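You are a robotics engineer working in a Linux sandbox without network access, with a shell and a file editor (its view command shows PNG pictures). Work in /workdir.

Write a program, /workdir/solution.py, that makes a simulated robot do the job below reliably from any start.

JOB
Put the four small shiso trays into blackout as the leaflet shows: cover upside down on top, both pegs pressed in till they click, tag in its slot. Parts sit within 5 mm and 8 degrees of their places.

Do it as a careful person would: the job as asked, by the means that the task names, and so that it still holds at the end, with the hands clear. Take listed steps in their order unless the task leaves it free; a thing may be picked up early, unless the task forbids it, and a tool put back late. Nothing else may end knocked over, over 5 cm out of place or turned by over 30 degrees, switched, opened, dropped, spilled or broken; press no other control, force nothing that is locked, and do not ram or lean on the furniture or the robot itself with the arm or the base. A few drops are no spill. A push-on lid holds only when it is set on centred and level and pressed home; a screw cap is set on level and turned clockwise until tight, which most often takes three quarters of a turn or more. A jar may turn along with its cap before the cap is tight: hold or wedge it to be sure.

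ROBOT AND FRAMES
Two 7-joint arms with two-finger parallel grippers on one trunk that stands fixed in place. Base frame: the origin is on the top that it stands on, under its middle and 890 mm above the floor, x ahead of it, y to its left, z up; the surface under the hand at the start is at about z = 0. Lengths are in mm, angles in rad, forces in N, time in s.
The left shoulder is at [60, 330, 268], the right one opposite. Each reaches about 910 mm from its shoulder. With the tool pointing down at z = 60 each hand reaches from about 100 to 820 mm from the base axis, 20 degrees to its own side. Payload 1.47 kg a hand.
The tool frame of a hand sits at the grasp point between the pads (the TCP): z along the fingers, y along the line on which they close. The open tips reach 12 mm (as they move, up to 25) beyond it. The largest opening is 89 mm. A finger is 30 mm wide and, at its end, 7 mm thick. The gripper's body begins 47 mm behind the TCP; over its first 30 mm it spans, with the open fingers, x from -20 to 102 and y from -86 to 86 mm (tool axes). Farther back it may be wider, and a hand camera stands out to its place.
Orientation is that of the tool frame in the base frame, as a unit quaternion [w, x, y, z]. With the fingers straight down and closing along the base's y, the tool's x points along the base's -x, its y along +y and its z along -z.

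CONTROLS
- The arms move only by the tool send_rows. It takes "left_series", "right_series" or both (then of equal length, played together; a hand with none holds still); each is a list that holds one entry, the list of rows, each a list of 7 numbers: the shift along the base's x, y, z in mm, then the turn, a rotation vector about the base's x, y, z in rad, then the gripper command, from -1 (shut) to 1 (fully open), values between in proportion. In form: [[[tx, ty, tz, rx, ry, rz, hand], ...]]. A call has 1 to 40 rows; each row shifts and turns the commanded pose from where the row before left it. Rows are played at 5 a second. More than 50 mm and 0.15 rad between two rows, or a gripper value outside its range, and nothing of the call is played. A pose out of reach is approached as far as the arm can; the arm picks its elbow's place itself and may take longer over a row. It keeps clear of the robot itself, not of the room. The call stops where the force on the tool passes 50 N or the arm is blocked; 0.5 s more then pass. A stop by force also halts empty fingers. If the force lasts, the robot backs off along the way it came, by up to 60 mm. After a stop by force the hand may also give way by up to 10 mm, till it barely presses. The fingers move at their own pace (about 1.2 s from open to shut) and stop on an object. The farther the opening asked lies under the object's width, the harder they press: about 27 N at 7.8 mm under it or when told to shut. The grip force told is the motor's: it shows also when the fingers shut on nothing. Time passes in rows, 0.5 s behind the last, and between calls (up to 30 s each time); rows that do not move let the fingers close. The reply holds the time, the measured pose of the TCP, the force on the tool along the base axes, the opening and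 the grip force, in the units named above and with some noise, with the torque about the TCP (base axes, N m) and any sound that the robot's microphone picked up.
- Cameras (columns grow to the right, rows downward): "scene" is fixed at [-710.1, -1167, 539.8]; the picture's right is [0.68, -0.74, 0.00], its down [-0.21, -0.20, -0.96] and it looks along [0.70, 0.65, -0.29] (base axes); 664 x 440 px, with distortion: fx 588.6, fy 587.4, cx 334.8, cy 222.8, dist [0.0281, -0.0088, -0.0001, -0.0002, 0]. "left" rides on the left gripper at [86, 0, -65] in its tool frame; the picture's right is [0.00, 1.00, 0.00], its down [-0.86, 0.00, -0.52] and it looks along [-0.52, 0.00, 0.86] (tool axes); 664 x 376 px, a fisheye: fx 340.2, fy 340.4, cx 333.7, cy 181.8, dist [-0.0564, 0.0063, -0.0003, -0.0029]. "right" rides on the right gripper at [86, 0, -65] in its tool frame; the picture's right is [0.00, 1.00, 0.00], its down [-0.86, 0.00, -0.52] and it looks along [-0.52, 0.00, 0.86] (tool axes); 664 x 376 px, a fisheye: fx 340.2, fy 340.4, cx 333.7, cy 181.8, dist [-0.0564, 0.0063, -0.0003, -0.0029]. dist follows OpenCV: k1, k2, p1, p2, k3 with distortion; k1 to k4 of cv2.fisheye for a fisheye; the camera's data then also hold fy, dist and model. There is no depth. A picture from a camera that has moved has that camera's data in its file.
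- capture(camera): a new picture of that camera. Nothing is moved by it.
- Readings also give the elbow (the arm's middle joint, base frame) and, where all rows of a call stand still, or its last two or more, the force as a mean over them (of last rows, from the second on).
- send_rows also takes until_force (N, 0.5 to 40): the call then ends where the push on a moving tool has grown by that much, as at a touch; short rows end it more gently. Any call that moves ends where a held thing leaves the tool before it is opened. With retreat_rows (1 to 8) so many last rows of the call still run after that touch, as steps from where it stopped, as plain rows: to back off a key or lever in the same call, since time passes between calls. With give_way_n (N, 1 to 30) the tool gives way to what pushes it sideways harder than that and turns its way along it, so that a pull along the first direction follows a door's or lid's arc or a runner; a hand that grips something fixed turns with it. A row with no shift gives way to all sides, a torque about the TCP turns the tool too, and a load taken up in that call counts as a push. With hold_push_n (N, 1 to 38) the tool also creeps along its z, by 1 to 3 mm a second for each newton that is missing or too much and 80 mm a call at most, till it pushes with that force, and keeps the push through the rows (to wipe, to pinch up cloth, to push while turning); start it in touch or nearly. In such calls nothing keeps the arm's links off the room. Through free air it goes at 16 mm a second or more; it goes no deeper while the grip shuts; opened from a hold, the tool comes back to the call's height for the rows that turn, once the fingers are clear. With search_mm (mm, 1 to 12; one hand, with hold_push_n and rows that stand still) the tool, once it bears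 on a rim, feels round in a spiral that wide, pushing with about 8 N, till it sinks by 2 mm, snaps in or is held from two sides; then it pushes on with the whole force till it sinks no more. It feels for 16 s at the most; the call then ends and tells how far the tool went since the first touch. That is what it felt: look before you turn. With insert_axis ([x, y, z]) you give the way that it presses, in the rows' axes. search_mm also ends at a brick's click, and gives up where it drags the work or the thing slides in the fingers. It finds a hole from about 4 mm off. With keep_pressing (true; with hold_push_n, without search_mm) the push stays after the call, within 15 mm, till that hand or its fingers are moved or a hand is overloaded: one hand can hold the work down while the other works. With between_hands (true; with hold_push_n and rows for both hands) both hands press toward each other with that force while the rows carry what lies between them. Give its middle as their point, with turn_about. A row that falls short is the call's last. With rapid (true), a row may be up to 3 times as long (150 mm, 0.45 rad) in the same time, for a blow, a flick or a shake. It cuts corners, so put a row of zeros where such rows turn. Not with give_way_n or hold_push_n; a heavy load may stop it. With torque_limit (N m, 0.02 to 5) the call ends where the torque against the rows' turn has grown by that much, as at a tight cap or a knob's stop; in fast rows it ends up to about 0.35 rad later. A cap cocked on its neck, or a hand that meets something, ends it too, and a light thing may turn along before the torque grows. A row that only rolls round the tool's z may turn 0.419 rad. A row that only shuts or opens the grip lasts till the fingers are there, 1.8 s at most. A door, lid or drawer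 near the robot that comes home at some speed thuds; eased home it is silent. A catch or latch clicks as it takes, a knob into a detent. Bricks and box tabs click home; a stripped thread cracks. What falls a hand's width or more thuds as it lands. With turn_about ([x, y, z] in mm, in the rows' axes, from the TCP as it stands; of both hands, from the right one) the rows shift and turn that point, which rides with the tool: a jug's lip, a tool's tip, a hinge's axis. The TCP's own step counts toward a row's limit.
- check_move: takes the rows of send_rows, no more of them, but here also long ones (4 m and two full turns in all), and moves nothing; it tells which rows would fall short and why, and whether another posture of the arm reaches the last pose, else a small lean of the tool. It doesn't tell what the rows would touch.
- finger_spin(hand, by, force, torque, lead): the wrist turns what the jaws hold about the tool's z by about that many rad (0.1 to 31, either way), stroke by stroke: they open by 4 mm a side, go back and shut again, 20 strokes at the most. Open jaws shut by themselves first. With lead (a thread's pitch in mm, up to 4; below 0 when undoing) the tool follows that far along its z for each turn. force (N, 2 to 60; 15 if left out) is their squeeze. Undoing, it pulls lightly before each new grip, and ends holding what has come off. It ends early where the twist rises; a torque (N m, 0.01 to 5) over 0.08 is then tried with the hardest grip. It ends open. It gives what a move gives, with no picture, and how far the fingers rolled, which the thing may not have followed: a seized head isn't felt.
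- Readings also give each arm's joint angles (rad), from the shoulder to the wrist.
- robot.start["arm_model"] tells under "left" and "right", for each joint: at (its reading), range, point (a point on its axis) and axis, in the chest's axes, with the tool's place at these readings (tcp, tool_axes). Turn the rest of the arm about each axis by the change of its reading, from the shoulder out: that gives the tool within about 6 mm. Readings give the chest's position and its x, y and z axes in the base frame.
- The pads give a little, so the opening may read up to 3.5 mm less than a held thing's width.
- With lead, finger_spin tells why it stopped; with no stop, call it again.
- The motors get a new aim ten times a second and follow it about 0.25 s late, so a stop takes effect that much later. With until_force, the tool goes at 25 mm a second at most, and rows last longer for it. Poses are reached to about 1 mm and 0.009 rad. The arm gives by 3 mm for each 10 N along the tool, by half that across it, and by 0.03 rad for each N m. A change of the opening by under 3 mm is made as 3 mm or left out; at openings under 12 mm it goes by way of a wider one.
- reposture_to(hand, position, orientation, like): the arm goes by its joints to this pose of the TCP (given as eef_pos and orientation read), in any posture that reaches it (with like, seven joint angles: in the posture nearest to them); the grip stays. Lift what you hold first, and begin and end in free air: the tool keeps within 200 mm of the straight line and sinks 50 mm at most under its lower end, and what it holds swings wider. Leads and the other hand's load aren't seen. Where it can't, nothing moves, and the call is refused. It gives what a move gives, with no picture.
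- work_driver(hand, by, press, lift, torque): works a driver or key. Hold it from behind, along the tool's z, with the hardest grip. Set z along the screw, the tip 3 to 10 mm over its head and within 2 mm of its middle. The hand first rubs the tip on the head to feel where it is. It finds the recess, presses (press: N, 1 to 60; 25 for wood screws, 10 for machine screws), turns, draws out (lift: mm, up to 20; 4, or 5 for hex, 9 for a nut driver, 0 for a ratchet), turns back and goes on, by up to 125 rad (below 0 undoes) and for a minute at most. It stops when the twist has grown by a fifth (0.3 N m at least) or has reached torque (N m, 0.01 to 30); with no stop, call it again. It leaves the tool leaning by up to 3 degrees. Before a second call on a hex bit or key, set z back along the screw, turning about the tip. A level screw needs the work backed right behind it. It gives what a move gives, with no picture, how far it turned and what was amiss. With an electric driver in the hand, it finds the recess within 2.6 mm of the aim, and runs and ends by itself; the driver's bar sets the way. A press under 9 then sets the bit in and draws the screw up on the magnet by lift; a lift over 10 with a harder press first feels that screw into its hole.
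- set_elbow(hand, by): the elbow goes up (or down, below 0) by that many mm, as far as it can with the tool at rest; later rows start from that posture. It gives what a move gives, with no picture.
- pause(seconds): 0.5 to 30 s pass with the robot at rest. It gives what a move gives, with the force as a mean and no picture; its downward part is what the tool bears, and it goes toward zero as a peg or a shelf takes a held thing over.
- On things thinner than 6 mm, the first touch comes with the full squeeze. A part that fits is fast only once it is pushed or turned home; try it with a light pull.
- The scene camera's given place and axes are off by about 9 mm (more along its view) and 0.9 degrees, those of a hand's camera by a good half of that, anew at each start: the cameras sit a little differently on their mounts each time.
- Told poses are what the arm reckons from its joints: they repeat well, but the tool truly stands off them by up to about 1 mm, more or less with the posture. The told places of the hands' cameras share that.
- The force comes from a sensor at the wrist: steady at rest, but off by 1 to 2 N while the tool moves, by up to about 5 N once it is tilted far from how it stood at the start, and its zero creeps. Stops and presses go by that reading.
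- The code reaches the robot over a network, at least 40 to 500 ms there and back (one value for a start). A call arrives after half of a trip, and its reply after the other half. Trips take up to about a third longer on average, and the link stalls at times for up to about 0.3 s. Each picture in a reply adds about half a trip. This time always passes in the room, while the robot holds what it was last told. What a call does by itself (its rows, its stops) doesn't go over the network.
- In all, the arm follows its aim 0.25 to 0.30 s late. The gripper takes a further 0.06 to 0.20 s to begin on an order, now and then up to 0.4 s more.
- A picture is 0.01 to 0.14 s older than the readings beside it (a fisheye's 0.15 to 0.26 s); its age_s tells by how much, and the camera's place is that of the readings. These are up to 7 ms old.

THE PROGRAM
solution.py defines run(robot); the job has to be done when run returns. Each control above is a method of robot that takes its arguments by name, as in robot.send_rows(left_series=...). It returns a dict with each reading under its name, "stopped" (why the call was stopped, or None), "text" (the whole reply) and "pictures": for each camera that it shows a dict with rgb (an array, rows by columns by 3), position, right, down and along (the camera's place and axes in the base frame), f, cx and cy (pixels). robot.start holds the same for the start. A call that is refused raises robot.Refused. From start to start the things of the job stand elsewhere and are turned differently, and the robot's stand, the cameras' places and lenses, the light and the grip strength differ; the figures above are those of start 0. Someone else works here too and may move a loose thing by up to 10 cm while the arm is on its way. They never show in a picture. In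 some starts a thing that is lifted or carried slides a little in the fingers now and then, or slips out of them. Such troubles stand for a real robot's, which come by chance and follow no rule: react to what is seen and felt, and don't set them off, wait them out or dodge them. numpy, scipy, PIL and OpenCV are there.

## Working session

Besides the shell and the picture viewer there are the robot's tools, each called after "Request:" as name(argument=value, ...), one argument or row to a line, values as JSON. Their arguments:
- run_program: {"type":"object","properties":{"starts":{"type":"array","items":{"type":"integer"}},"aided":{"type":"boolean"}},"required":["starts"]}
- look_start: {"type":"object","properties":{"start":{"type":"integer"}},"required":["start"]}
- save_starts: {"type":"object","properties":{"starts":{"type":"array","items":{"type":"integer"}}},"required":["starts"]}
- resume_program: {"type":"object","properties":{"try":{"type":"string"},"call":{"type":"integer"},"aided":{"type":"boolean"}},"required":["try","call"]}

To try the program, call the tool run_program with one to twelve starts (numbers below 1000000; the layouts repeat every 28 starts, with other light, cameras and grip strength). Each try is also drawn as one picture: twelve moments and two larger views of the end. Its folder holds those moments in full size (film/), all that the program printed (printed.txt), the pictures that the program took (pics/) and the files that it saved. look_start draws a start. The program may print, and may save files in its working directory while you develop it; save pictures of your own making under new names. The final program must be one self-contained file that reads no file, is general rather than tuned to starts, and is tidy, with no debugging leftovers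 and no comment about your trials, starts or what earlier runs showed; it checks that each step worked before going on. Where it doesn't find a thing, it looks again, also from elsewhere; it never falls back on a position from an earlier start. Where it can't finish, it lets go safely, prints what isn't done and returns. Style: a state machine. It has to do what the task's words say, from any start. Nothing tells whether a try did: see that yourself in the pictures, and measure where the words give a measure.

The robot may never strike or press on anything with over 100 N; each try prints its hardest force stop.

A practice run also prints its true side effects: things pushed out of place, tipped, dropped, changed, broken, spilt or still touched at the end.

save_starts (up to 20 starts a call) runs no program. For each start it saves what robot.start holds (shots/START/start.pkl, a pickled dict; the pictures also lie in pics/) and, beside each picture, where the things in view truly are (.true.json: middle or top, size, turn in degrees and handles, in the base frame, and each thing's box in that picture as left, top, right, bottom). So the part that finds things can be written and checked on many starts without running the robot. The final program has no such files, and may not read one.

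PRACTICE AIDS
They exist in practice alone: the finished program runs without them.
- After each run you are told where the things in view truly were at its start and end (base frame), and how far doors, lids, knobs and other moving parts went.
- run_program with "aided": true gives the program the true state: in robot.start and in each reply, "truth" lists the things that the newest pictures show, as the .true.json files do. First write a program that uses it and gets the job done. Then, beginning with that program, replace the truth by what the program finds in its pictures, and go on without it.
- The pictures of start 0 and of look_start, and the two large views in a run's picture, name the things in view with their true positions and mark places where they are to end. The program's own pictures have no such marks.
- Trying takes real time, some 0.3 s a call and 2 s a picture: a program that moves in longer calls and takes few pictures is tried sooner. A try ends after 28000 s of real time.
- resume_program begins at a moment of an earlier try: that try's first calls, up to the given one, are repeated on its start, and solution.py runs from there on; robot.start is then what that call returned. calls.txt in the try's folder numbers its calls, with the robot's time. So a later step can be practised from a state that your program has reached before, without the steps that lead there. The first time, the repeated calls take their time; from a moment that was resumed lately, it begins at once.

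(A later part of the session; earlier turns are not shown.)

```bash
cd /workdir; cat src/b_arm.py; sed -n 140,295p src/c_parts.py
```

```text
# ---------------------------------------------------------------- the robot

FULL_OPENING = 89.0
PARKED = vec(0.6, -0.75, -1.3, 1.7, -0.7, 1.6, -1.2)
STRIDES = vec(0.45, 0.45, 0.45, 0.45, 0.6, 0.6, 1.2)
SIDE_GIVE = 0.12
CAMERA_PLACE, CAMERA_SLANT = vec(86, 0, -65), 25 * DEG
CAMERA_AIM = vec(-np.sin(CAMERA_SLANT), 0, np.cos(CAMERA_SLANT))
NO_LOAD = np.zeros((0, 4))
ROBOT_STAND = [Box((0, 0, 40), (130, 130, 140), 30), Box((-45, 0, 70), (190, 80, 50)),
               Box((-100, 0, 440), (50, 50, 800), 25, turn(Y * -14 * DEG))]


def tip_length(opening):
    """How far the finger tips stand beyond the TCP."""
    return float(np.interp(opening, [0, 16, 30, 50, 70, 89], [24.6, 25.2, 25, 23, 19, 12.5]))


def hand_spheres(opening):
    """The gripper as rows of (x, y, z, radius) in the tool frame."""
    tip, gap = tip_length(opening), opening / 2
    knuckle = np.interp(opening, [0, 40, 89], [47, 62, 77]), np.interp(opening, [0, 40, 89], [-46, -50, -68])
    rows = []
    for s in (-1, 1):
        rows += [(x, s * (gap + 3.5), tip - z, 3.5) for x in np.linspace(-12, 12, 5) for z in (3.5, 9)]
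        rows += [(x, s * (gap + 6.5), tip - z, 6.5) for x in (-9, 0, 9) for z in (17, 27, 37)]
        rows += [(x, s * (gap + 12), tip - 48, 10) for x in (-7, 7)]
        rows += [(0, s * knuckle[0], knuckle[1], 11), (0, s * (knuckle[0] + gap + 14) / 2, (knuckle[1] + tip - 48) / 2, 10)]
        rows += [(0, s * 33, -68, 26), (0, s * 24, -100, 33), (0, s * 14, -130, 38)]
    rows += [(0, 0, -68, 26), (0, 0, -170, 42), (0, 42, -165, 15), (-42, 0, -92, 21), (-42, 0, -112, 21),
             (90, 0, -79, 23), (60, 0, -103, 13)]
    return np.array(rows, float)


HAND_COUNT = len(hand_spheres(0))


class Chain:
    """Kinematics of one arm; postures come as arrays of shape (n, 7)."""

    def __init__(self, start, side):
        model = start["arm_model"][side]
        chest = np.array(start["chest position"], float)
        self.at = np.array(model["at"])
        self.low, self.high = np.array(model["range"]).T
        self.points = np.array(model["point"]) + chest
        self.axes = unit(np.array(model["axis"]))
        self.tcp = np.array(model["tcp"]) + chest
        self.tool = Rotation.from_matrix(np.array(model["tool_axes"]).T).as_matrix()
        self.skew = np.array([np.cross(np.eye(3), a) for a in self.axes])
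        self.skew2 = self.skew @ self.skew
        self.base = self.points[0]

    def forward(self, q):
        """TCP, tool axes, joint axes and joint points."""
        n = len(q)
        rot, shift = np.tile(np.eye(3), (n, 1, 1)), np.zeros((n, 3))
        axes, points = np.empty((n, 7, 3)), np.empty((n, 7, 3))
        sin, ver = np.sin(q - self.at), 1 - np.cos(q - self.at)
        for i in range(7):
            axes[:, i], points[:, i] = rot @ self.axes[i], rot @ self.points[i] + shift
            rot = rot @ (np.eye(3) + sin[:, i, None, None] * self.skew[i] + ver[:, i, None, None] * self.skew2[i])
            shift = points[:, i] - rot @ self.points[i]
        return rot @ self.tcp + shift, rot @ self.tool, axes, points

    def pose(self, q):
        tcp, tool, _, _ = self.forward(q[None])
        return tcp[0], tool[0]

    def step(self, q, position, rotation, damping):
        """The smallest joint step toward a pose, and the error left before it."""
        tcp, tool, axes, points = self.forward(q)
        spin = Rotation.from_matrix(rotation @ tool.transpose(0, 2, 1)).as_rotvec()
        error = np.hstack([(position - tcp) / 300, spin])
        jt = np.concatenate([np.cross(axes, tcp[:, None] - points) / 300, axes], 2)
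        dq = (jt @ np.linalg.solve(jt.transpose(0, 2, 1) @ jt + damping * np.eye(6), error[..., None]))[..., 0]
        return dq / np.maximum(1, np.abs(dq).max(1) / 0.5)[:, None], np.linalg.norm(error, axis=1)

    def agility(self, q):
        """How far postures are from a singular one."""
        tcp, _, axes, points = self.forward(q)
        return np.linalg.svd(np.concatenate([np.cross(axes, tcp[:, None] - points) / 300, axes], 2), compute_uv=False)[:, -1]

    def solve(self, position, rotation, rng):
        """Postures for n poses, each from a random guess, and which of them reach their pose."""
        q = rng.uniform(self.low * 0.85, self.high * 0.85, (len(position), 7))
        q[:, 1] *= 0.6
        q[:, 2] *= 0.5
        q[:, 3] = rng.uniform(1.0, 2.8, len(q))
        for _ in range(36):
            dq, error = self.step(q, position, rotation, 1e-3)
            q = np.clip(q + dq, self.low + 0.14, self.high - 0.12)
        return q, error < 2e-3

    def track(self, q, positions, rotations):
        """Follows paths of shape (steps, n, ...) as the controller does; gives the postures and which paths hold."""
        trace, good = [q], np.ones(len(q), bool)
        for position, rotation in zip(positions, rotations):
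            for _ in range(3):
                dq, error = self.step(q, position, rotation, 1e-5)
                q = q + dq
            good &= (error < 6e-3) & (np.abs(q - trace[-1]).max(1) < 0.6)
            trace.append(q)
        return np.array(trace), good

    def slack(self, q):
        return np.minimum(q - self.low, self.high - q).min(-1)

    def spheres(self, q, in_hand):
        """Centres (n, m, 3) and radii of the arm: 4 for the column, 4 upper arm, 5 forearm, 2 wrist, then `in_hand`.

        A second pair gives the housings that stand out to the sides of shoulder, elbow and forearm."""
        tcp, tool, axes, p = self.forward(q)
        fore = unit(p[:, 4] - p[:, 3] - axes[:, 4] * ((p[:, 4] - p[:, 3]) * axes[:, 4]).sum(1, keepdims=True))
        crook = p[:, 3] + 60 * fore
        parts = [p[:, 0] - Z * h for h in (220, 150, 80, 0)]
        parts += [p[:, 1] + (p[:, 2] - p[:, 1]) * f for f in (0.25, 0.5, 0.75)] + [p[:, 3]]
        parts += [crook + (p[:, 4] - crook) * f for f in (0.2, 0.4, 0.6, 0.8, 1.0)]
        parts += [p[:, 6] - tool[:, :, 2] * h for h in (55, 100)]
        radii = [56, 52, 56, 72, 72, 62, 56, 72, 60, 48, 46, 54, 58, 48, 48]
        hand = tcp[:, None] + in_hand[:, :3] @ tool.transpose(0, 2, 1)
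        housings = [middle + axes[:, joint] * offset * s for s in (1, -1)
                    for middle, joint, offset in ((parts[3], 1, 68), ((parts[4] + parts[5]) / 2, 1, 62), (parts[7], 3, 45))]
        housings += [parts[k] - axes[:, 5] * self.axes[0, 2] * offset for k, offset in ((10, 35), (11, 60), (12, 50))]
        return ((np.concatenate([np.stack(parts, 1), hand], 1), np.r_[radii, in_hand[:, 3]]),
                (np.stack(housings, 1), vec(*[56] * 6, 34, 34, 48)))


def sphere_gap(a, radii_a, b, radii_b):
    """Least gap between two sets of spheres, for each posture."""
    square = (a * a).sum(-1)[..., :, None] + (b * b).sum(-1)[..., None, :] - 2 * a @ b.swapaxes(-1, -2)
    return (np.sqrt(np.maximum(square, 0)) - radii_a[:, None] - radii_b).min((-1, -2))


class Link:
    """The connection to the robot, with its newest readings."""

    def __init__(self, robot):
        self.robot, self.readings, self.sounds = robot, robot.start, []
        self.rng = np.random.default_rng(0)
        self.arms = {side: Arm(self, side) for side in SIDES}

    def call(self, name, **arguments):
        try:
            self.readings = getattr(self.robot, name)(**arguments)
        except self.robot.Refused as refusal:
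            raise Unreachable(str(refusal)) from None
        self.sounds += [line for line in self.readings["text"].splitlines() if line.startswith("heard")]
        stopped = self.readings["stopped"]
        if stopped and "left the tool" in stopped:
            raise Slipped(stopped)
        return stopped

    def heard(self, *words):
        return any(word in sound for word in words for sound in self.sounds)

    def rest(self, seconds=0.5):
        self.call("pause", seconds=seconds)


class Plan:
    """One way for an arm to follow a path: its postures on the way, and what that costs."""

    def __init__(self, arm, choice, path, opening, obstacles, postures, marks, cost):
        self.arm, self.choice, self.path, self.opening, self.obstacles = arm, choice, path, opening, obstacles
        self.postures, self.marks, self.cost = postures, marks, cost
        self.entry, self.exit = postures[0], postures[-1]
        self.retreat = path[-1][0] - path[-2][0] if len(path) > 1 else np.zeros(3)

    def carries(self, load, first, last, obstacles):
        """Whether a load (spheres in the tool frame) stays clear between two poses of the path."""
        postures = self.postures[self.marks[first]:self.marks[last] + 1]
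        return self.arm.clearance(postures, obstacles, np.vstack([hand_spheres(20), load]), self.arm.other.parked()).min() > 0

    def renewed(self):
        """The path for the things as they were last seen, if the arm can follow it from where it stands."""
        path = self.choice()
        change = max(apart(a, b) for a, b in zip(path, self.path))
        if change > 25 or change > 3 and not self.arm.plans([(None, path, 0)], self.obstacles, self.opening, start=self.arm.posture):
            raise Moved("the way has to be planned anew")
        return path


class Arm:
    """One arm: readings, collision-checked planning and moves."""

    def __init__(self, link, side):
        self.link, self.side = link, side
        self.chain = Chain(link.robot.start, side)
        self.asked = FULL_OPENING
        self.load = NO_LOAD

    def read(self, name):
        return np.array(self.link.readings[f"{self.side}_{name}"], float)

    @property
    def pose(self):
        return self.read("eef_pos"), Rotation.from_quat(np.roll(self.read("orientation"), -1)).as_matrix()

    @property
    def posture(self):
        return self.read("joint angles")

    @property
    def opening(self):
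        return float(self.read("gripper_width"))

    @property
    def force(self):
        return self.read("wrist_force")

    @property
    def other(self):
        return self.link.arms[SIDES[1 - SIDES.index(self.side)]]

    def shape(self):
        return np.vstack([hand_spheres(self.opening), self.load])

    def body(self, posture=None, shape=None):
        """The larger spheres of the arm, as it stands or in another posture."""
        posture, shape = self.posture if posture is None else posture, self.shape() if shape is None else shape
        ((centres,), radii), ((housings,), sizes) = self.chain.spheres(posture[None], shape[shape[:, 3] > 9])
        return np.vstack([centres, housings]), np.r_[radii[:3] + 10, radii[3:], sizes]

    def parked(self):
        return self.body(PARKED, hand_spheres(FULL_OPENING))

    def clearance(self, q, obstacles, shape, beside):
        """Room to spare for each posture, with the other arm's spheres `beside`; links are asked more room than fingers."""
        (centres, radii), (housings, sizes) = self.chain.spheres(q, shape)
        moving, padded = np.concatenate([centres[:, 4:], housings], 1), np.r_[radii[4:] + np.clip(radii[4:] - 10, 0, 30) * 0.4, sizes + 10]
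        room = (moving[..., 2] - padded).min(1) + 1.0
        for box in obstacles + ROBOT_STAND:
            room = np.minimum(room, (box.distance(moving) - padded).min(1))
        coarse = np.flatnonzero(radii > 9)
        ends = coarse[coarse >= 13]
        room = np.minimum(room, sphere_gap(centres[:, ends], radii[ends], centres[:, :8], radii[:8]) + 4)
        room = np.minimum(room, sphere_gap(centres[:, 10:13], radii[10:13], centres[:, :4], radii[:4]) + 10)
        margins = np.where(np.arange(len(shape)) < HAND_COUNT, 32, 10)
        room = np.minimum(room, sphere_gap(centres[:, 15:], radii[15:] + margins, centres[:, :3], radii[:3]))
        hand = coarse[coarse >= 15]
        room = np.minimum(room, sphere_gap(centres[:, hand], radii[hand], centres[:, 8:12], radii[8:12]) + 4)
        return np.minimum(room, sphere_gap(centres[:, coarse], radii[coarse], *beside) - 15)

    def plans(self, options, obstacles, opening, beside=None, guesses=12, start=None):
        """Ways to follow one of the options (choice, poses, penalty), cheapest first.

        All options have as many poses. With `start`, they begin in that posture."""
        if not options:
            return []
        beside = self.other.parked() if beside is None else beside
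        ways = [[np.array([o[1][k][j] for o in options]) for j in (0, 1)] for k in range(len(options[0][1]))]
        positions, rotations, marks = [ways[0][0]], [ways[0][1]], [0]
        for (p0, r0), (p1, r1) in zip(ways, ways[1:]):
            spin = rotvec(r1 @ r0.transpose(0, 2, 1))
            count = int(np.ceil(max(np.linalg.norm(p1 - p0, axis=1).max() / 45, np.linalg.norm(spin, axis=1).max() / 0.2, 1)))
            for f in np.arange(1, count + 1) / count:
                positions.append(p0 + (p1 - p0) * f)
                rotations.append(turn(spin * f) @ r0)
            marks.append(marks[-1] + count)
        positions, rotations = np.array(positions), np.array(rotations)
        reach = np.linalg.norm(positions - 247 * rotations[..., 2] - self.chain.base, axis=-1)
        index = np.flatnonzero((reach.max(0) < 730) & (reach.min(0) > 170))
        if not len(index):
            return []
        if start is None:
            index = np.repeat(index, guesses)
            q, solved = self.chain.solve(positions[0, index], rotations[0, index], self.link.rng)
            index, q = index[solved], q[solved]
        else:
            q = np.tile(start, (len(index), 1))
        if not len(index):
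            return []
        trace, good = self.chain.track(q, positions[1:, index], rotations[1:, index])
        ahead = trace if start is None else trace[1:]
        slack = self.chain.slack(ahead).min(0)
        good &= (slack > (0.07 if start is None else 0.02)) & (trace[..., 3].min(0) > 0.4)
        elbow = np.min([self.chain.forward(q)[3][:, 3, 2] for q in trace[::3]], 0)
        cost = (np.array([options[i][2] for i in index]) + 4 * np.maximum(0, 0.35 - slack) + np.maximum(0, 520 - elbow) / 150
                + 0.12 * np.linalg.norm(trace[0] - self.posture, axis=1) + 0.15 * np.abs(trace[..., 4]).max(0)
                + 0.15 * np.abs(trace[..., 2]).max(0) + 2 * np.maximum(0, 0.9 - trace[..., 3].min(0))
                + 0.3 * np.abs(np.diff(trace, axis=0)).max((0, 2), initial=0))
        keep, room, shape = np.flatnonzero(good), np.full(len(index), np.inf), hand_spheres(opening)
        for k in sorted(range(len(ahead)), key=lambda k: positions[k - len(ahead), :, 2].mean()):
            if len(keep):
                room[keep] = np.minimum(room[keep], self.clearance(ahead[k, keep], obstacles, shape, beside))
                keep = keep[room[keep] > 0]
        cost += np.maximum(0, 6 - room) / 6
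        if len(keep):
            cost[keep] += 25 * np.maximum(0, 0.14 - np.min([self.chain.agility(q[keep]) for q in trace[::2]], 0))
        return [Plan(self, *options[index[k]][:2], opening, obstacles, trace[:, k], marks, cost[k]) for k in keep[np.argsort(cost[keep])]]

    def route(self, here, goal, obstacles, shape, beside):
        """Postures that lead by straight joint moves to the goal, clear of the obstacles, or None."""
        least = min(12.0, *(self.clearance(np.array([here, goal]), obstacles, shape, beside) - 3))

        def free(a, b):
            steps = np.linspace(a, b, 3 + int(np.abs(b - a).max() / 0.05))[1:-1]
            return self.clearance(steps, obstacles, shape, beside).min() > least

        if free(here, goal):
            return [goal]
        rng = self.link.rng
        for spread in (0.3, 0.6, 1.0):
            vias = here + (goal - here) * rng.uniform(0.1, 0.9, (80, 1)) + rng.normal(0, spread, (80, 7))
            vias = np.clip(vias, self.chain.low + 0.15, self.chain.high - 0.15)
            vias = vias[(self.clearance(vias, obstacles, shape, beside) > 25) & (self.chain.forward(vias)[0][:, 2] < 700)]
            length = np.linalg.norm(vias - here, axis=1) + np.linalg.norm(vias - goal, axis=1)
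            for via in vias[np.argsort(length)[:25]]:
                if free(here, via) and free(via, goal):
                    return [via, goal]
        return None

    def reposture(self, goal, obstacles):
        """Goes to a posture by the joints, in pieces short enough to keep to the checked route."""
        if np.abs(goal - self.posture).max() < 0.02:
            return
        stations = self.route(self.posture, goal, obstacles, self.shape(), self.other.body())
        if stations is None:
            raise Unreachable(f"no free route for the {self.side} arm")
        for station in stations:
            here = self.posture
            postures = np.linspace(here, station, 2 + int((np.abs(station - here) / STRIDES).max()))
            for a, b in zip(postures, postures[1:]):
                self.glide(a, b)

    def glide(self, a, b):
        """One move by the joints, or two shorter ones where the robot refuses it."""
        position, rotation = self.chain.pose(b)
        orientation = np.roll(Rotation.from_matrix(rotation).as_quat(), 1)
        try:
            stopped = self.link.call("reposture_to", hand=self.side, position=position.tolist(),
                                     orientation=orientation.tolist(), like=b.tolist())
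        except Unreachable:
            if np.abs(b - a).max() < 0.12:
                raise
            self.glide(a, (a + b) / 2)
            self.glide((a + b) / 2, b)
        else:
            if stopped:
                raise Trouble(stopped)

    def row(self, a, b, count=1):
        """The row that, played `count` times, leads from one pose to the other."""
        return [*((b[0] - a[0]) / count).tolist(), *(rotvec(b[1] @ a[1].T) / count).tolist(), self.asked / FULL_OPENING * 2 - 1]

    def rows(self, poses, step, angle):
        rows = []
        for a, b in zip([self.pose, *poses], poses):
            count = pieces(a, b, step, angle)
            rows += [self.row(a, b, count)] * count
        return rows

    def still(self, count):
        return [[0.0] * 6 + [self.asked / FULL_OPENING * 2 - 1]] * count

    def miss(self, pose):
        return apart(self.pose, pose)

    def send(self, rows, **settings):
        """Plays rows; tells whether they ended early, which only a call with settings may."""
        for first in range(0, len(rows), 40):
            stopped = self.link.call("send_rows", **{f"{self.side}_series": [rows[first:first + 40]]}, **settings)
            if stopped and not settings:
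                raise Trouble(stopped)
            if stopped:
                return True
        return False

    def move(self, *poses, step=40.0, angle=0.14, within=4.0):
        """Follows the poses in straight lines, corrects the end once if need be, and checks that the tool arrived."""
        if len(poses) > 1 or self.miss(poses[0]) > 0.5:
            self.send(self.rows(poses, step, angle) + self.still(2))
        if within < self.miss(poses[-1]) < 25:
            self.send(self.rows(poses[-1:], step, angle) + self.still(2))
        if self.miss(poses[-1]) > 7:
            raise Unreachable(f"the {self.side} hand fell short of its aim")

    def feel(self, target, force, step=3.0):
        """Moves toward a pose till the push has grown by `force`; tells whether it touched."""
        return self.send(self.rows([target], step, 0.05) + self.still(1), until_force=force)

    def press(self, most):
        """Presses down step by step till a snap is heard or the force is reached, and eases off; tells whether it snapped.

        Each step takes back the sideways give of the loaded arm."""
        (start, _), zero, steps = self.pose, self.force, []
        self.link.sounds.clear()
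        while len(steps) < 12 and (self.force - zero)[2] < most and not self.link.heard("snap", "click"):
            aside = np.clip(start - self.pose[0] + (self.force - zero) * SIDE_GIVE, -2.5, 2.5)
            steps.append(vec(*aside[:2], -1.8))
            self.send([self.row((start, DOWN), (start + steps[-1], DOWN))] + self.still(2))
        self.send([self.row((start + sum(steps), DOWN), (start, DOWN), 2)] * 2 + self.still(2))
        return self.link.heard("snap", "click")

    def grip(self, opening):
        self.asked = float(np.clip(opening, 0, FULL_OPENING))
        self.send(self.still(3))
        return self.opening
    return tag[0] + tag[1][:, 2] * PLATE_MIDDLE[2]


def tag_at(middle, axes):
    return middle - axes[:, 2] * PLATE_MIDDLE[2], axes


def kind(name):
    return "pot" if name in SEATS else name.split()[0]


LEAFLET_LEAN = turn(Y * 28.3 * DEG)
SHELL = [Box((0, 0, -6), (240, 240, 12), 3), Box((0, 0, -14), (215, 215, 28), 6), Box((0, 0, -20), (209, 209, 40), 6)]
EARS = Box((0, 0, -3), (25, 292, 6))
BOARD = Box((0, 0, -4), (320, 920, 8))
SHELVES = [Box((620, y, 500), (500, 700, 1400)) for y in (-900, 900)]
BULK = {"unseen": [Box((450, 0, 130), (600, 2200, 300)), *[box.placed(level([320, 0, 0], 0)) for box in SHELVES]],
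        "board": [BOARD, Box((-138, 285, 10), (24, 100, 22)), Box((-138, 400, 13), (20, 32, 26)), *SHELVES],
        "leaflet": [Box(LEAFLET_LEAN @ vec(52, 0, 155), (120, 440, 320), 0, LEAFLET_LEAN)],
        "bottle": [Box((0, 0, 100), (104, 104, 280), 40)],
        "tray": SHELL, "cover": SHELL,
        "pot": [Box((0, 0, 22), (107, 107, 44), 8), Box((0, 0, 50), (18, 18, 26), 4)],
        "peg": [Box((0, 0, 9), (18, 18, 18), 5), Box((0, 0, -9), (8, 8, 18), 3)],
        "tag": [Box((0, 0, 36), (4, 46, 28)), Box((0, 0, 11), (4, 10, 22))]}

SMALL, BALANCE, TOP_END = {"peg": HEAD_WIDTH, "tag": TAG_THICK}, {"peg": 6.5, "tag": 33.0}, {"peg": HEAD_LENGTH, "tag": 50.0}
FOOT = {"tray": TRAY_DEPTH, "cover": TRAY_DEPTH, "board": BOARD_TOP}
# Tops that things lie on: whose it is, its middle, its half sides and the kinds that it bears.
TOPS = [("board", (0, 0, 0), (160, 460), ("tray", "cover", "pot", *SMALL)), ("board", (-138, 285, 20.5), (12, 50), SMALL),
        ("tray", (0, 0, -SEAT_DEPTH), (100, 100), ("pot",)), ("tray", (0, 0, 0), (100, 100), ("cover",)),
        ("cover", (0, 0, -TRAY_DEPTH), (103, 103), SMALL)]


class Scene(dict):
    """The pose of each thing as last seen, and where the parts belong."""

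    def floor(self, name, point):
        """Height of the top on which a thing would lie at a point; parts count as lying on the board till that is found."""
        heights = [BOARD_TOP if "board" not in self and name in ("tray", "cover", *SEATS) else 0.0]
        for other, middle, half, bears in TOPS:
            if other in self and kind(name) in bears:
                top, axes = compose(self[other], level(middle, 0))
                heights += [top[2]] * bool((np.abs((point - top) @ axes)[:2] < half).all())
        return max(heights)

    def resting(self, name, pose):
        """The nearest pose in which a thing lies flat on the top under it, or a small one stands in its hole."""
        (position, axes), small = pose, kind(name) in SMALL
        if name == "tag" and self.propped(pose):
            return self.prop()
        if small and abs(axes[2, 2]) < 0.7:
            along = unit(axes[:, 2] * [1, 1, 0])
            floor = self.floor(name, position + along * BALANCE[kind(name)])
            if name == "tag" and abs(axes[2, 1]) > 0.7:
                up = Z * np.sign(axes[2, 1])
                return at_height((position, np.column_stack([np.cross(up, along), up, along])), floor + TAG_WIDTH / 2)
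            return at_height((position, np.column_stack([Z, np.cross(along, Z), along])), floor + SMALL[kind(name)] / 2)
        upright = level(position, yaw_of(pose))
        if axes[2, 2] < 0:
            return at_height((position, upright[1] @ np.diag([1.0, -1.0, -1.0])), self.floor(name, position) + TOP_END.get(kind(name), 0))
        if name == "tag":
            return self.socket(pose) or at_height(upright, self.floor(name, position))
        if not small:
            return at_height(upright, self.floor(name, position) + FOOT.get(name, 0))
        hole = min((place(end)[0] for place in (self.rack, self.hole) for end in (1, -1)), key=lambda hole: np.linalg.norm(hole - position))
        if hole[2] > 45:
            return level([*hole[:2], np.clip(position[2], hole[2], hole[2] + PEG_PROUD)], 0)
        return level([*position[:2], hole[2]], 0)

    def middle(self, name):
        """Where the weight of a peg or the tag acts."""
        return self[name][0] + self[name][1][:, 2] * BALANCE[kind(name)]

    def ledge(self, name):
        """How high a corner of the lying tag is up on the edge of another top than that under its plate; 0 for a peg."""
        position, axes = self[name]
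        corners = [position + axes @ corner for corner in TAG_CORNERS if name == "tag" and lies(self[name])]
        return max((self.floor(name, corner) - self.floor(name, self.middle(name)) for corner in corners), default=0)

    def seat(self, colour):
        return compose(self["tray"], level([*vec(*SEATS[colour]) * SEAT_OFFSET, -SEAT_DEPTH], 0))

    def lid(self):
        return compose(self["tray"], TURNED_OVER)

    def hole(self, end):
        """The pose of a peg that is home; its x points away from the tray."""
        return compose(self["tray"], level([0, end * HOLE, EAR_THICK], end * 90 * DEG))

    def rack(self, end):
        """The pose of a peg in one of the two holes of the board's peg rack."""
        return compose(self["board"], level([-138, 285 + 30 * end, 21], 0))

    def holder(self):
        """The pose of the tag in the board's holder."""
        return compose(self["board"], level([-138.3, 400, 4], 0))

    def slot(self):
        return compose(self["tray"], level([SLOT, 0, -STEM_LENGTH], 0))

    def prop(self):
        """The pose of a tag that leans on the cover, with the end of its stem caught in the slot's mouth."""
        return compose(self["tray"], (vec(SLOT + 2, 0, -2.5), turn(-Y * 35 * DEG)))

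    def propped(self, tag):
        return apart(tag, self.prop()) < 25

    def socket(self, tag):
        """The holder or the slot, if a tag with that pose stands in it."""
        places = (self.holder(), self.slot()) if stands(tag) and not self.propped(tag) else ()
        return next((place for place in places if np.linalg.norm(place[0] - tag[0]) < 15), None)

    def offset(self, name, place):
        """Where a part is in the frame of a place, and by how much it is tilted and turned against it."""
        position, axes = compose(inverse(place), self[name])
        return position, np.arccos(np.clip(axes[2, 2], -1, 1)), bearing(axes[:, 0])

    def seated(self, colour):
        position, tilt, twist = self.offset(colour, self.seat(colour))
        return np.abs(position).max() < 3.5 and tilt < 4 * DEG and abs(wrap(twist, 90 * DEG)) < 5 * DEG

    def cover_hole(self, end):
        """The top of the hole in that ear of the laid cover which is nearer to the tray's."""
        holes = [self["cover"][0] + self["cover"][1] @ vec(0, y, -EAR_THICK) for y in (HOLE, -HOLE)]
        return min(holes, key=lambda hole: np.linalg.norm(hole - self.hole(end)[0]))

    def misfit(self, end):
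        """How far that hole of the cover lies beside the tray's."""
        return np.linalg.norm((self.cover_hole(end) - self.hole(end)[0])[:2])

    def covered(self, slack):
        """Whether the cover lies upside down on the tray, with its holes on average within `slack` of the tray's."""
        position, tilt, _ = self.offset("cover", self.lid())
        return tilt < 6 * DEG and abs(position[2]) < 9 and self.misfit(1) + self.misfit(-1) < 2 * slack

    def peg_in(self, place):
        """The peg that stands in a hole, if there is one."""
        for name in filter(self.get, PEGS):
            position, tilt, _ = self.offset(name, place)
            if np.linalg.norm(position[:2]) < 10 and position[2] < 24 and tilt < 25 * DEG:
                return name
        return None

    def tagged(self):
        position, tilt, twist = self.offset("tag", self.slot())
        return np.abs(position).max() < 4 and tilt < 8 * DEG and abs(wrap(twist, np.pi)) < 8 * DEG

    def fittings(self):
        """The board's boxes without the board itself."""
        return [box.placed(self["board"]) for box in BULK["board"] if box is not BOARD]

    def obstacles(self, *without):
        """Boxes for all things but the named ones; "ears" names the ears of tray and cover."""
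        ears = [] if "ears" in without else [EARS]
        return [box.placed(self[name]) for name in self if name not in without
                for box in BULK[kind(name)] + (ears if name in ("tray", "cover") else [])]
```

```bash
cd /workdir; cat src/a_head.py; cat /tmp/exp_r.py; cat tools/mk.sh; grep -l "find_again" runs/06[14]*/printed.txt | head -20
```

```text
"""Blackout set: four shiso trays into the watering tray, the cover upside down on top,
two pegs pressed home and the crop tag in its slot.

Lengths are in mm and angles in rad. A pose is a pair (position, rotation matrix) in the base frame.
"""
import collections
import functools
import itertools

import cv2
import numpy as np
from scipy.linalg import block_diag
from scipy.optimize import minimize
from scipy.spatial import ConvexHull
from scipy.spatial.transform import Rotation

DEG = np.pi / 180
X, Y, Z = np.eye(3)
DOWN = np.diag([-1.0, 1.0, -1.0])
SIDES = ("left", "right")


class Trouble(Exception):
    """A step did not work; the state machine decides how to go on."""


class Unreachable(Trouble):
    """No clear way was found for a move."""


class Slipped(Trouble):
    """A held thing left the fingers."""


class Moved(Trouble):
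    """A thing is not where the plan expected it."""


# ---------------------------------------------------------------- geometry

def vec(*values):
    return np.array(values, float)


def unit(v):
    return v / np.linalg.norm(v, axis=-1, keepdims=True)


def turn(rotvec):
    return Rotation.from_rotvec(rotvec).as_matrix()


def rotvec(matrix):
    return Rotation.from_matrix(matrix).as_rotvec()


def heading(angle):
    return vec(np.cos(angle), np.sin(angle), 0)


def bearing(v):
    return np.arctan2(v[1], v[0])


def wrap(angle, period=2 * np.pi):
    return (angle + period / 2) % period - period / 2


def tool_axes(along, closing):
    """Tool orientation whose fingers point `along` and close along `closing`."""
    z = unit(along)
    y = unit(closing - z * (closing @ z))
    return np.column_stack([np.cross(y, z), y, z])


def pointing_down(yaw):
    return turn(Z * yaw) @ DOWN


def compose(a, b):
    return a[0] + a[1] @ b[0], a[1] @ b[1]


def inverse(a):
    return -a[1].T @ a[0], a[1].T


def shifted(pose, offset):
    return pose[0] + offset, pose[1]


def backed(pose, distance):
    """A tool pose drawn back along the fingers."""
    return pose[0] - pose[1][:, 2] * distance, pose[1]


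def at_height(pose, z):
    return vec(pose[0][0], pose[0][1], z), pose[1]


def level(position, yaw):
    return np.array(position, float), turn(Z * yaw)


def yaw_of(pose):
    return bearing(pose[1][:, 0])


def between(a, b, fraction):
    return a[0] + (b[0] - a[0]) * fraction, turn(rotvec(b[1] @ a[1].T) * fraction) @ a[1]


def pieces(a, b, step, angle):
    """How many even steps lead from one pose to the other."""
    return int(np.ceil(max(1, np.linalg.norm(b[0] - a[0]) / step, np.linalg.norm(rotvec(b[1] @ a[1].T)) / angle)))


def apart(a, b):
    """How far two poses differ, with 0.01 rad counted as a millimetre."""
    return max(np.linalg.norm(a[0] - b[0]), 100 * np.linalg.norm(rotvec(a[1] @ b[1].T)))


class Box:
    """An obstacle: a box with rounded edges."""

    def __init__(self, centre, size, radius=0.0, axes=np.eye(3)):
        self.centre, self.size, self.radius, self.axes = vec(*centre), vec(*size), radius, axes
        self.half = np.maximum(self.size / 2 - radius, 0)

    def placed(self, pose):
        return Box(pose[0] + pose[1] @ self.centre, self.size, self.radius, pose[1] @ self.axes)

    def distance(self, points):
        d = np.abs((points - self.centre) @ self.axes) - self.half
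        return np.linalg.norm(np.maximum(d, 0), axis=-1) + np.minimum(d.max(-1), 0) - self.radius

def run(robot):
    late=robot.start['t']>800
    job=traced(Job(robot)); c=pickle.load(open('/workdir/runs/065_start153/cap_%03d.pkl'%(50 if late else 30),'rb'))
    job.scene.clear(); job.scene.update(c['prior']); job.eyes.mounts.update(c['mounts']); job.done|={'survey','pots',*SEATS}
    if late: job.done|={'cover',*PEGS}; job.lost.add('tag')
    else: job.scene['cover']=job.scene.lid(); job.lost.add('cover'); job.scene.update({k:job.scene.seat(k) for k in SEATS})
    globals().update(MOST_TRIES=4,MOST_SEARCHES=1)
    for arm in job.planner.arms: arm.asked=arm.opening
    job.raise_hands=job.choose; job.run()
#!/bin/bash
# dev build: src + dev helpers + given files
cd /workdir; cat src/[a-y]_*.py tools/dev.py ${@:-exp.py} > solution.py; python3 -c "import ast;ast.parse(open('solution.py').read())"
```

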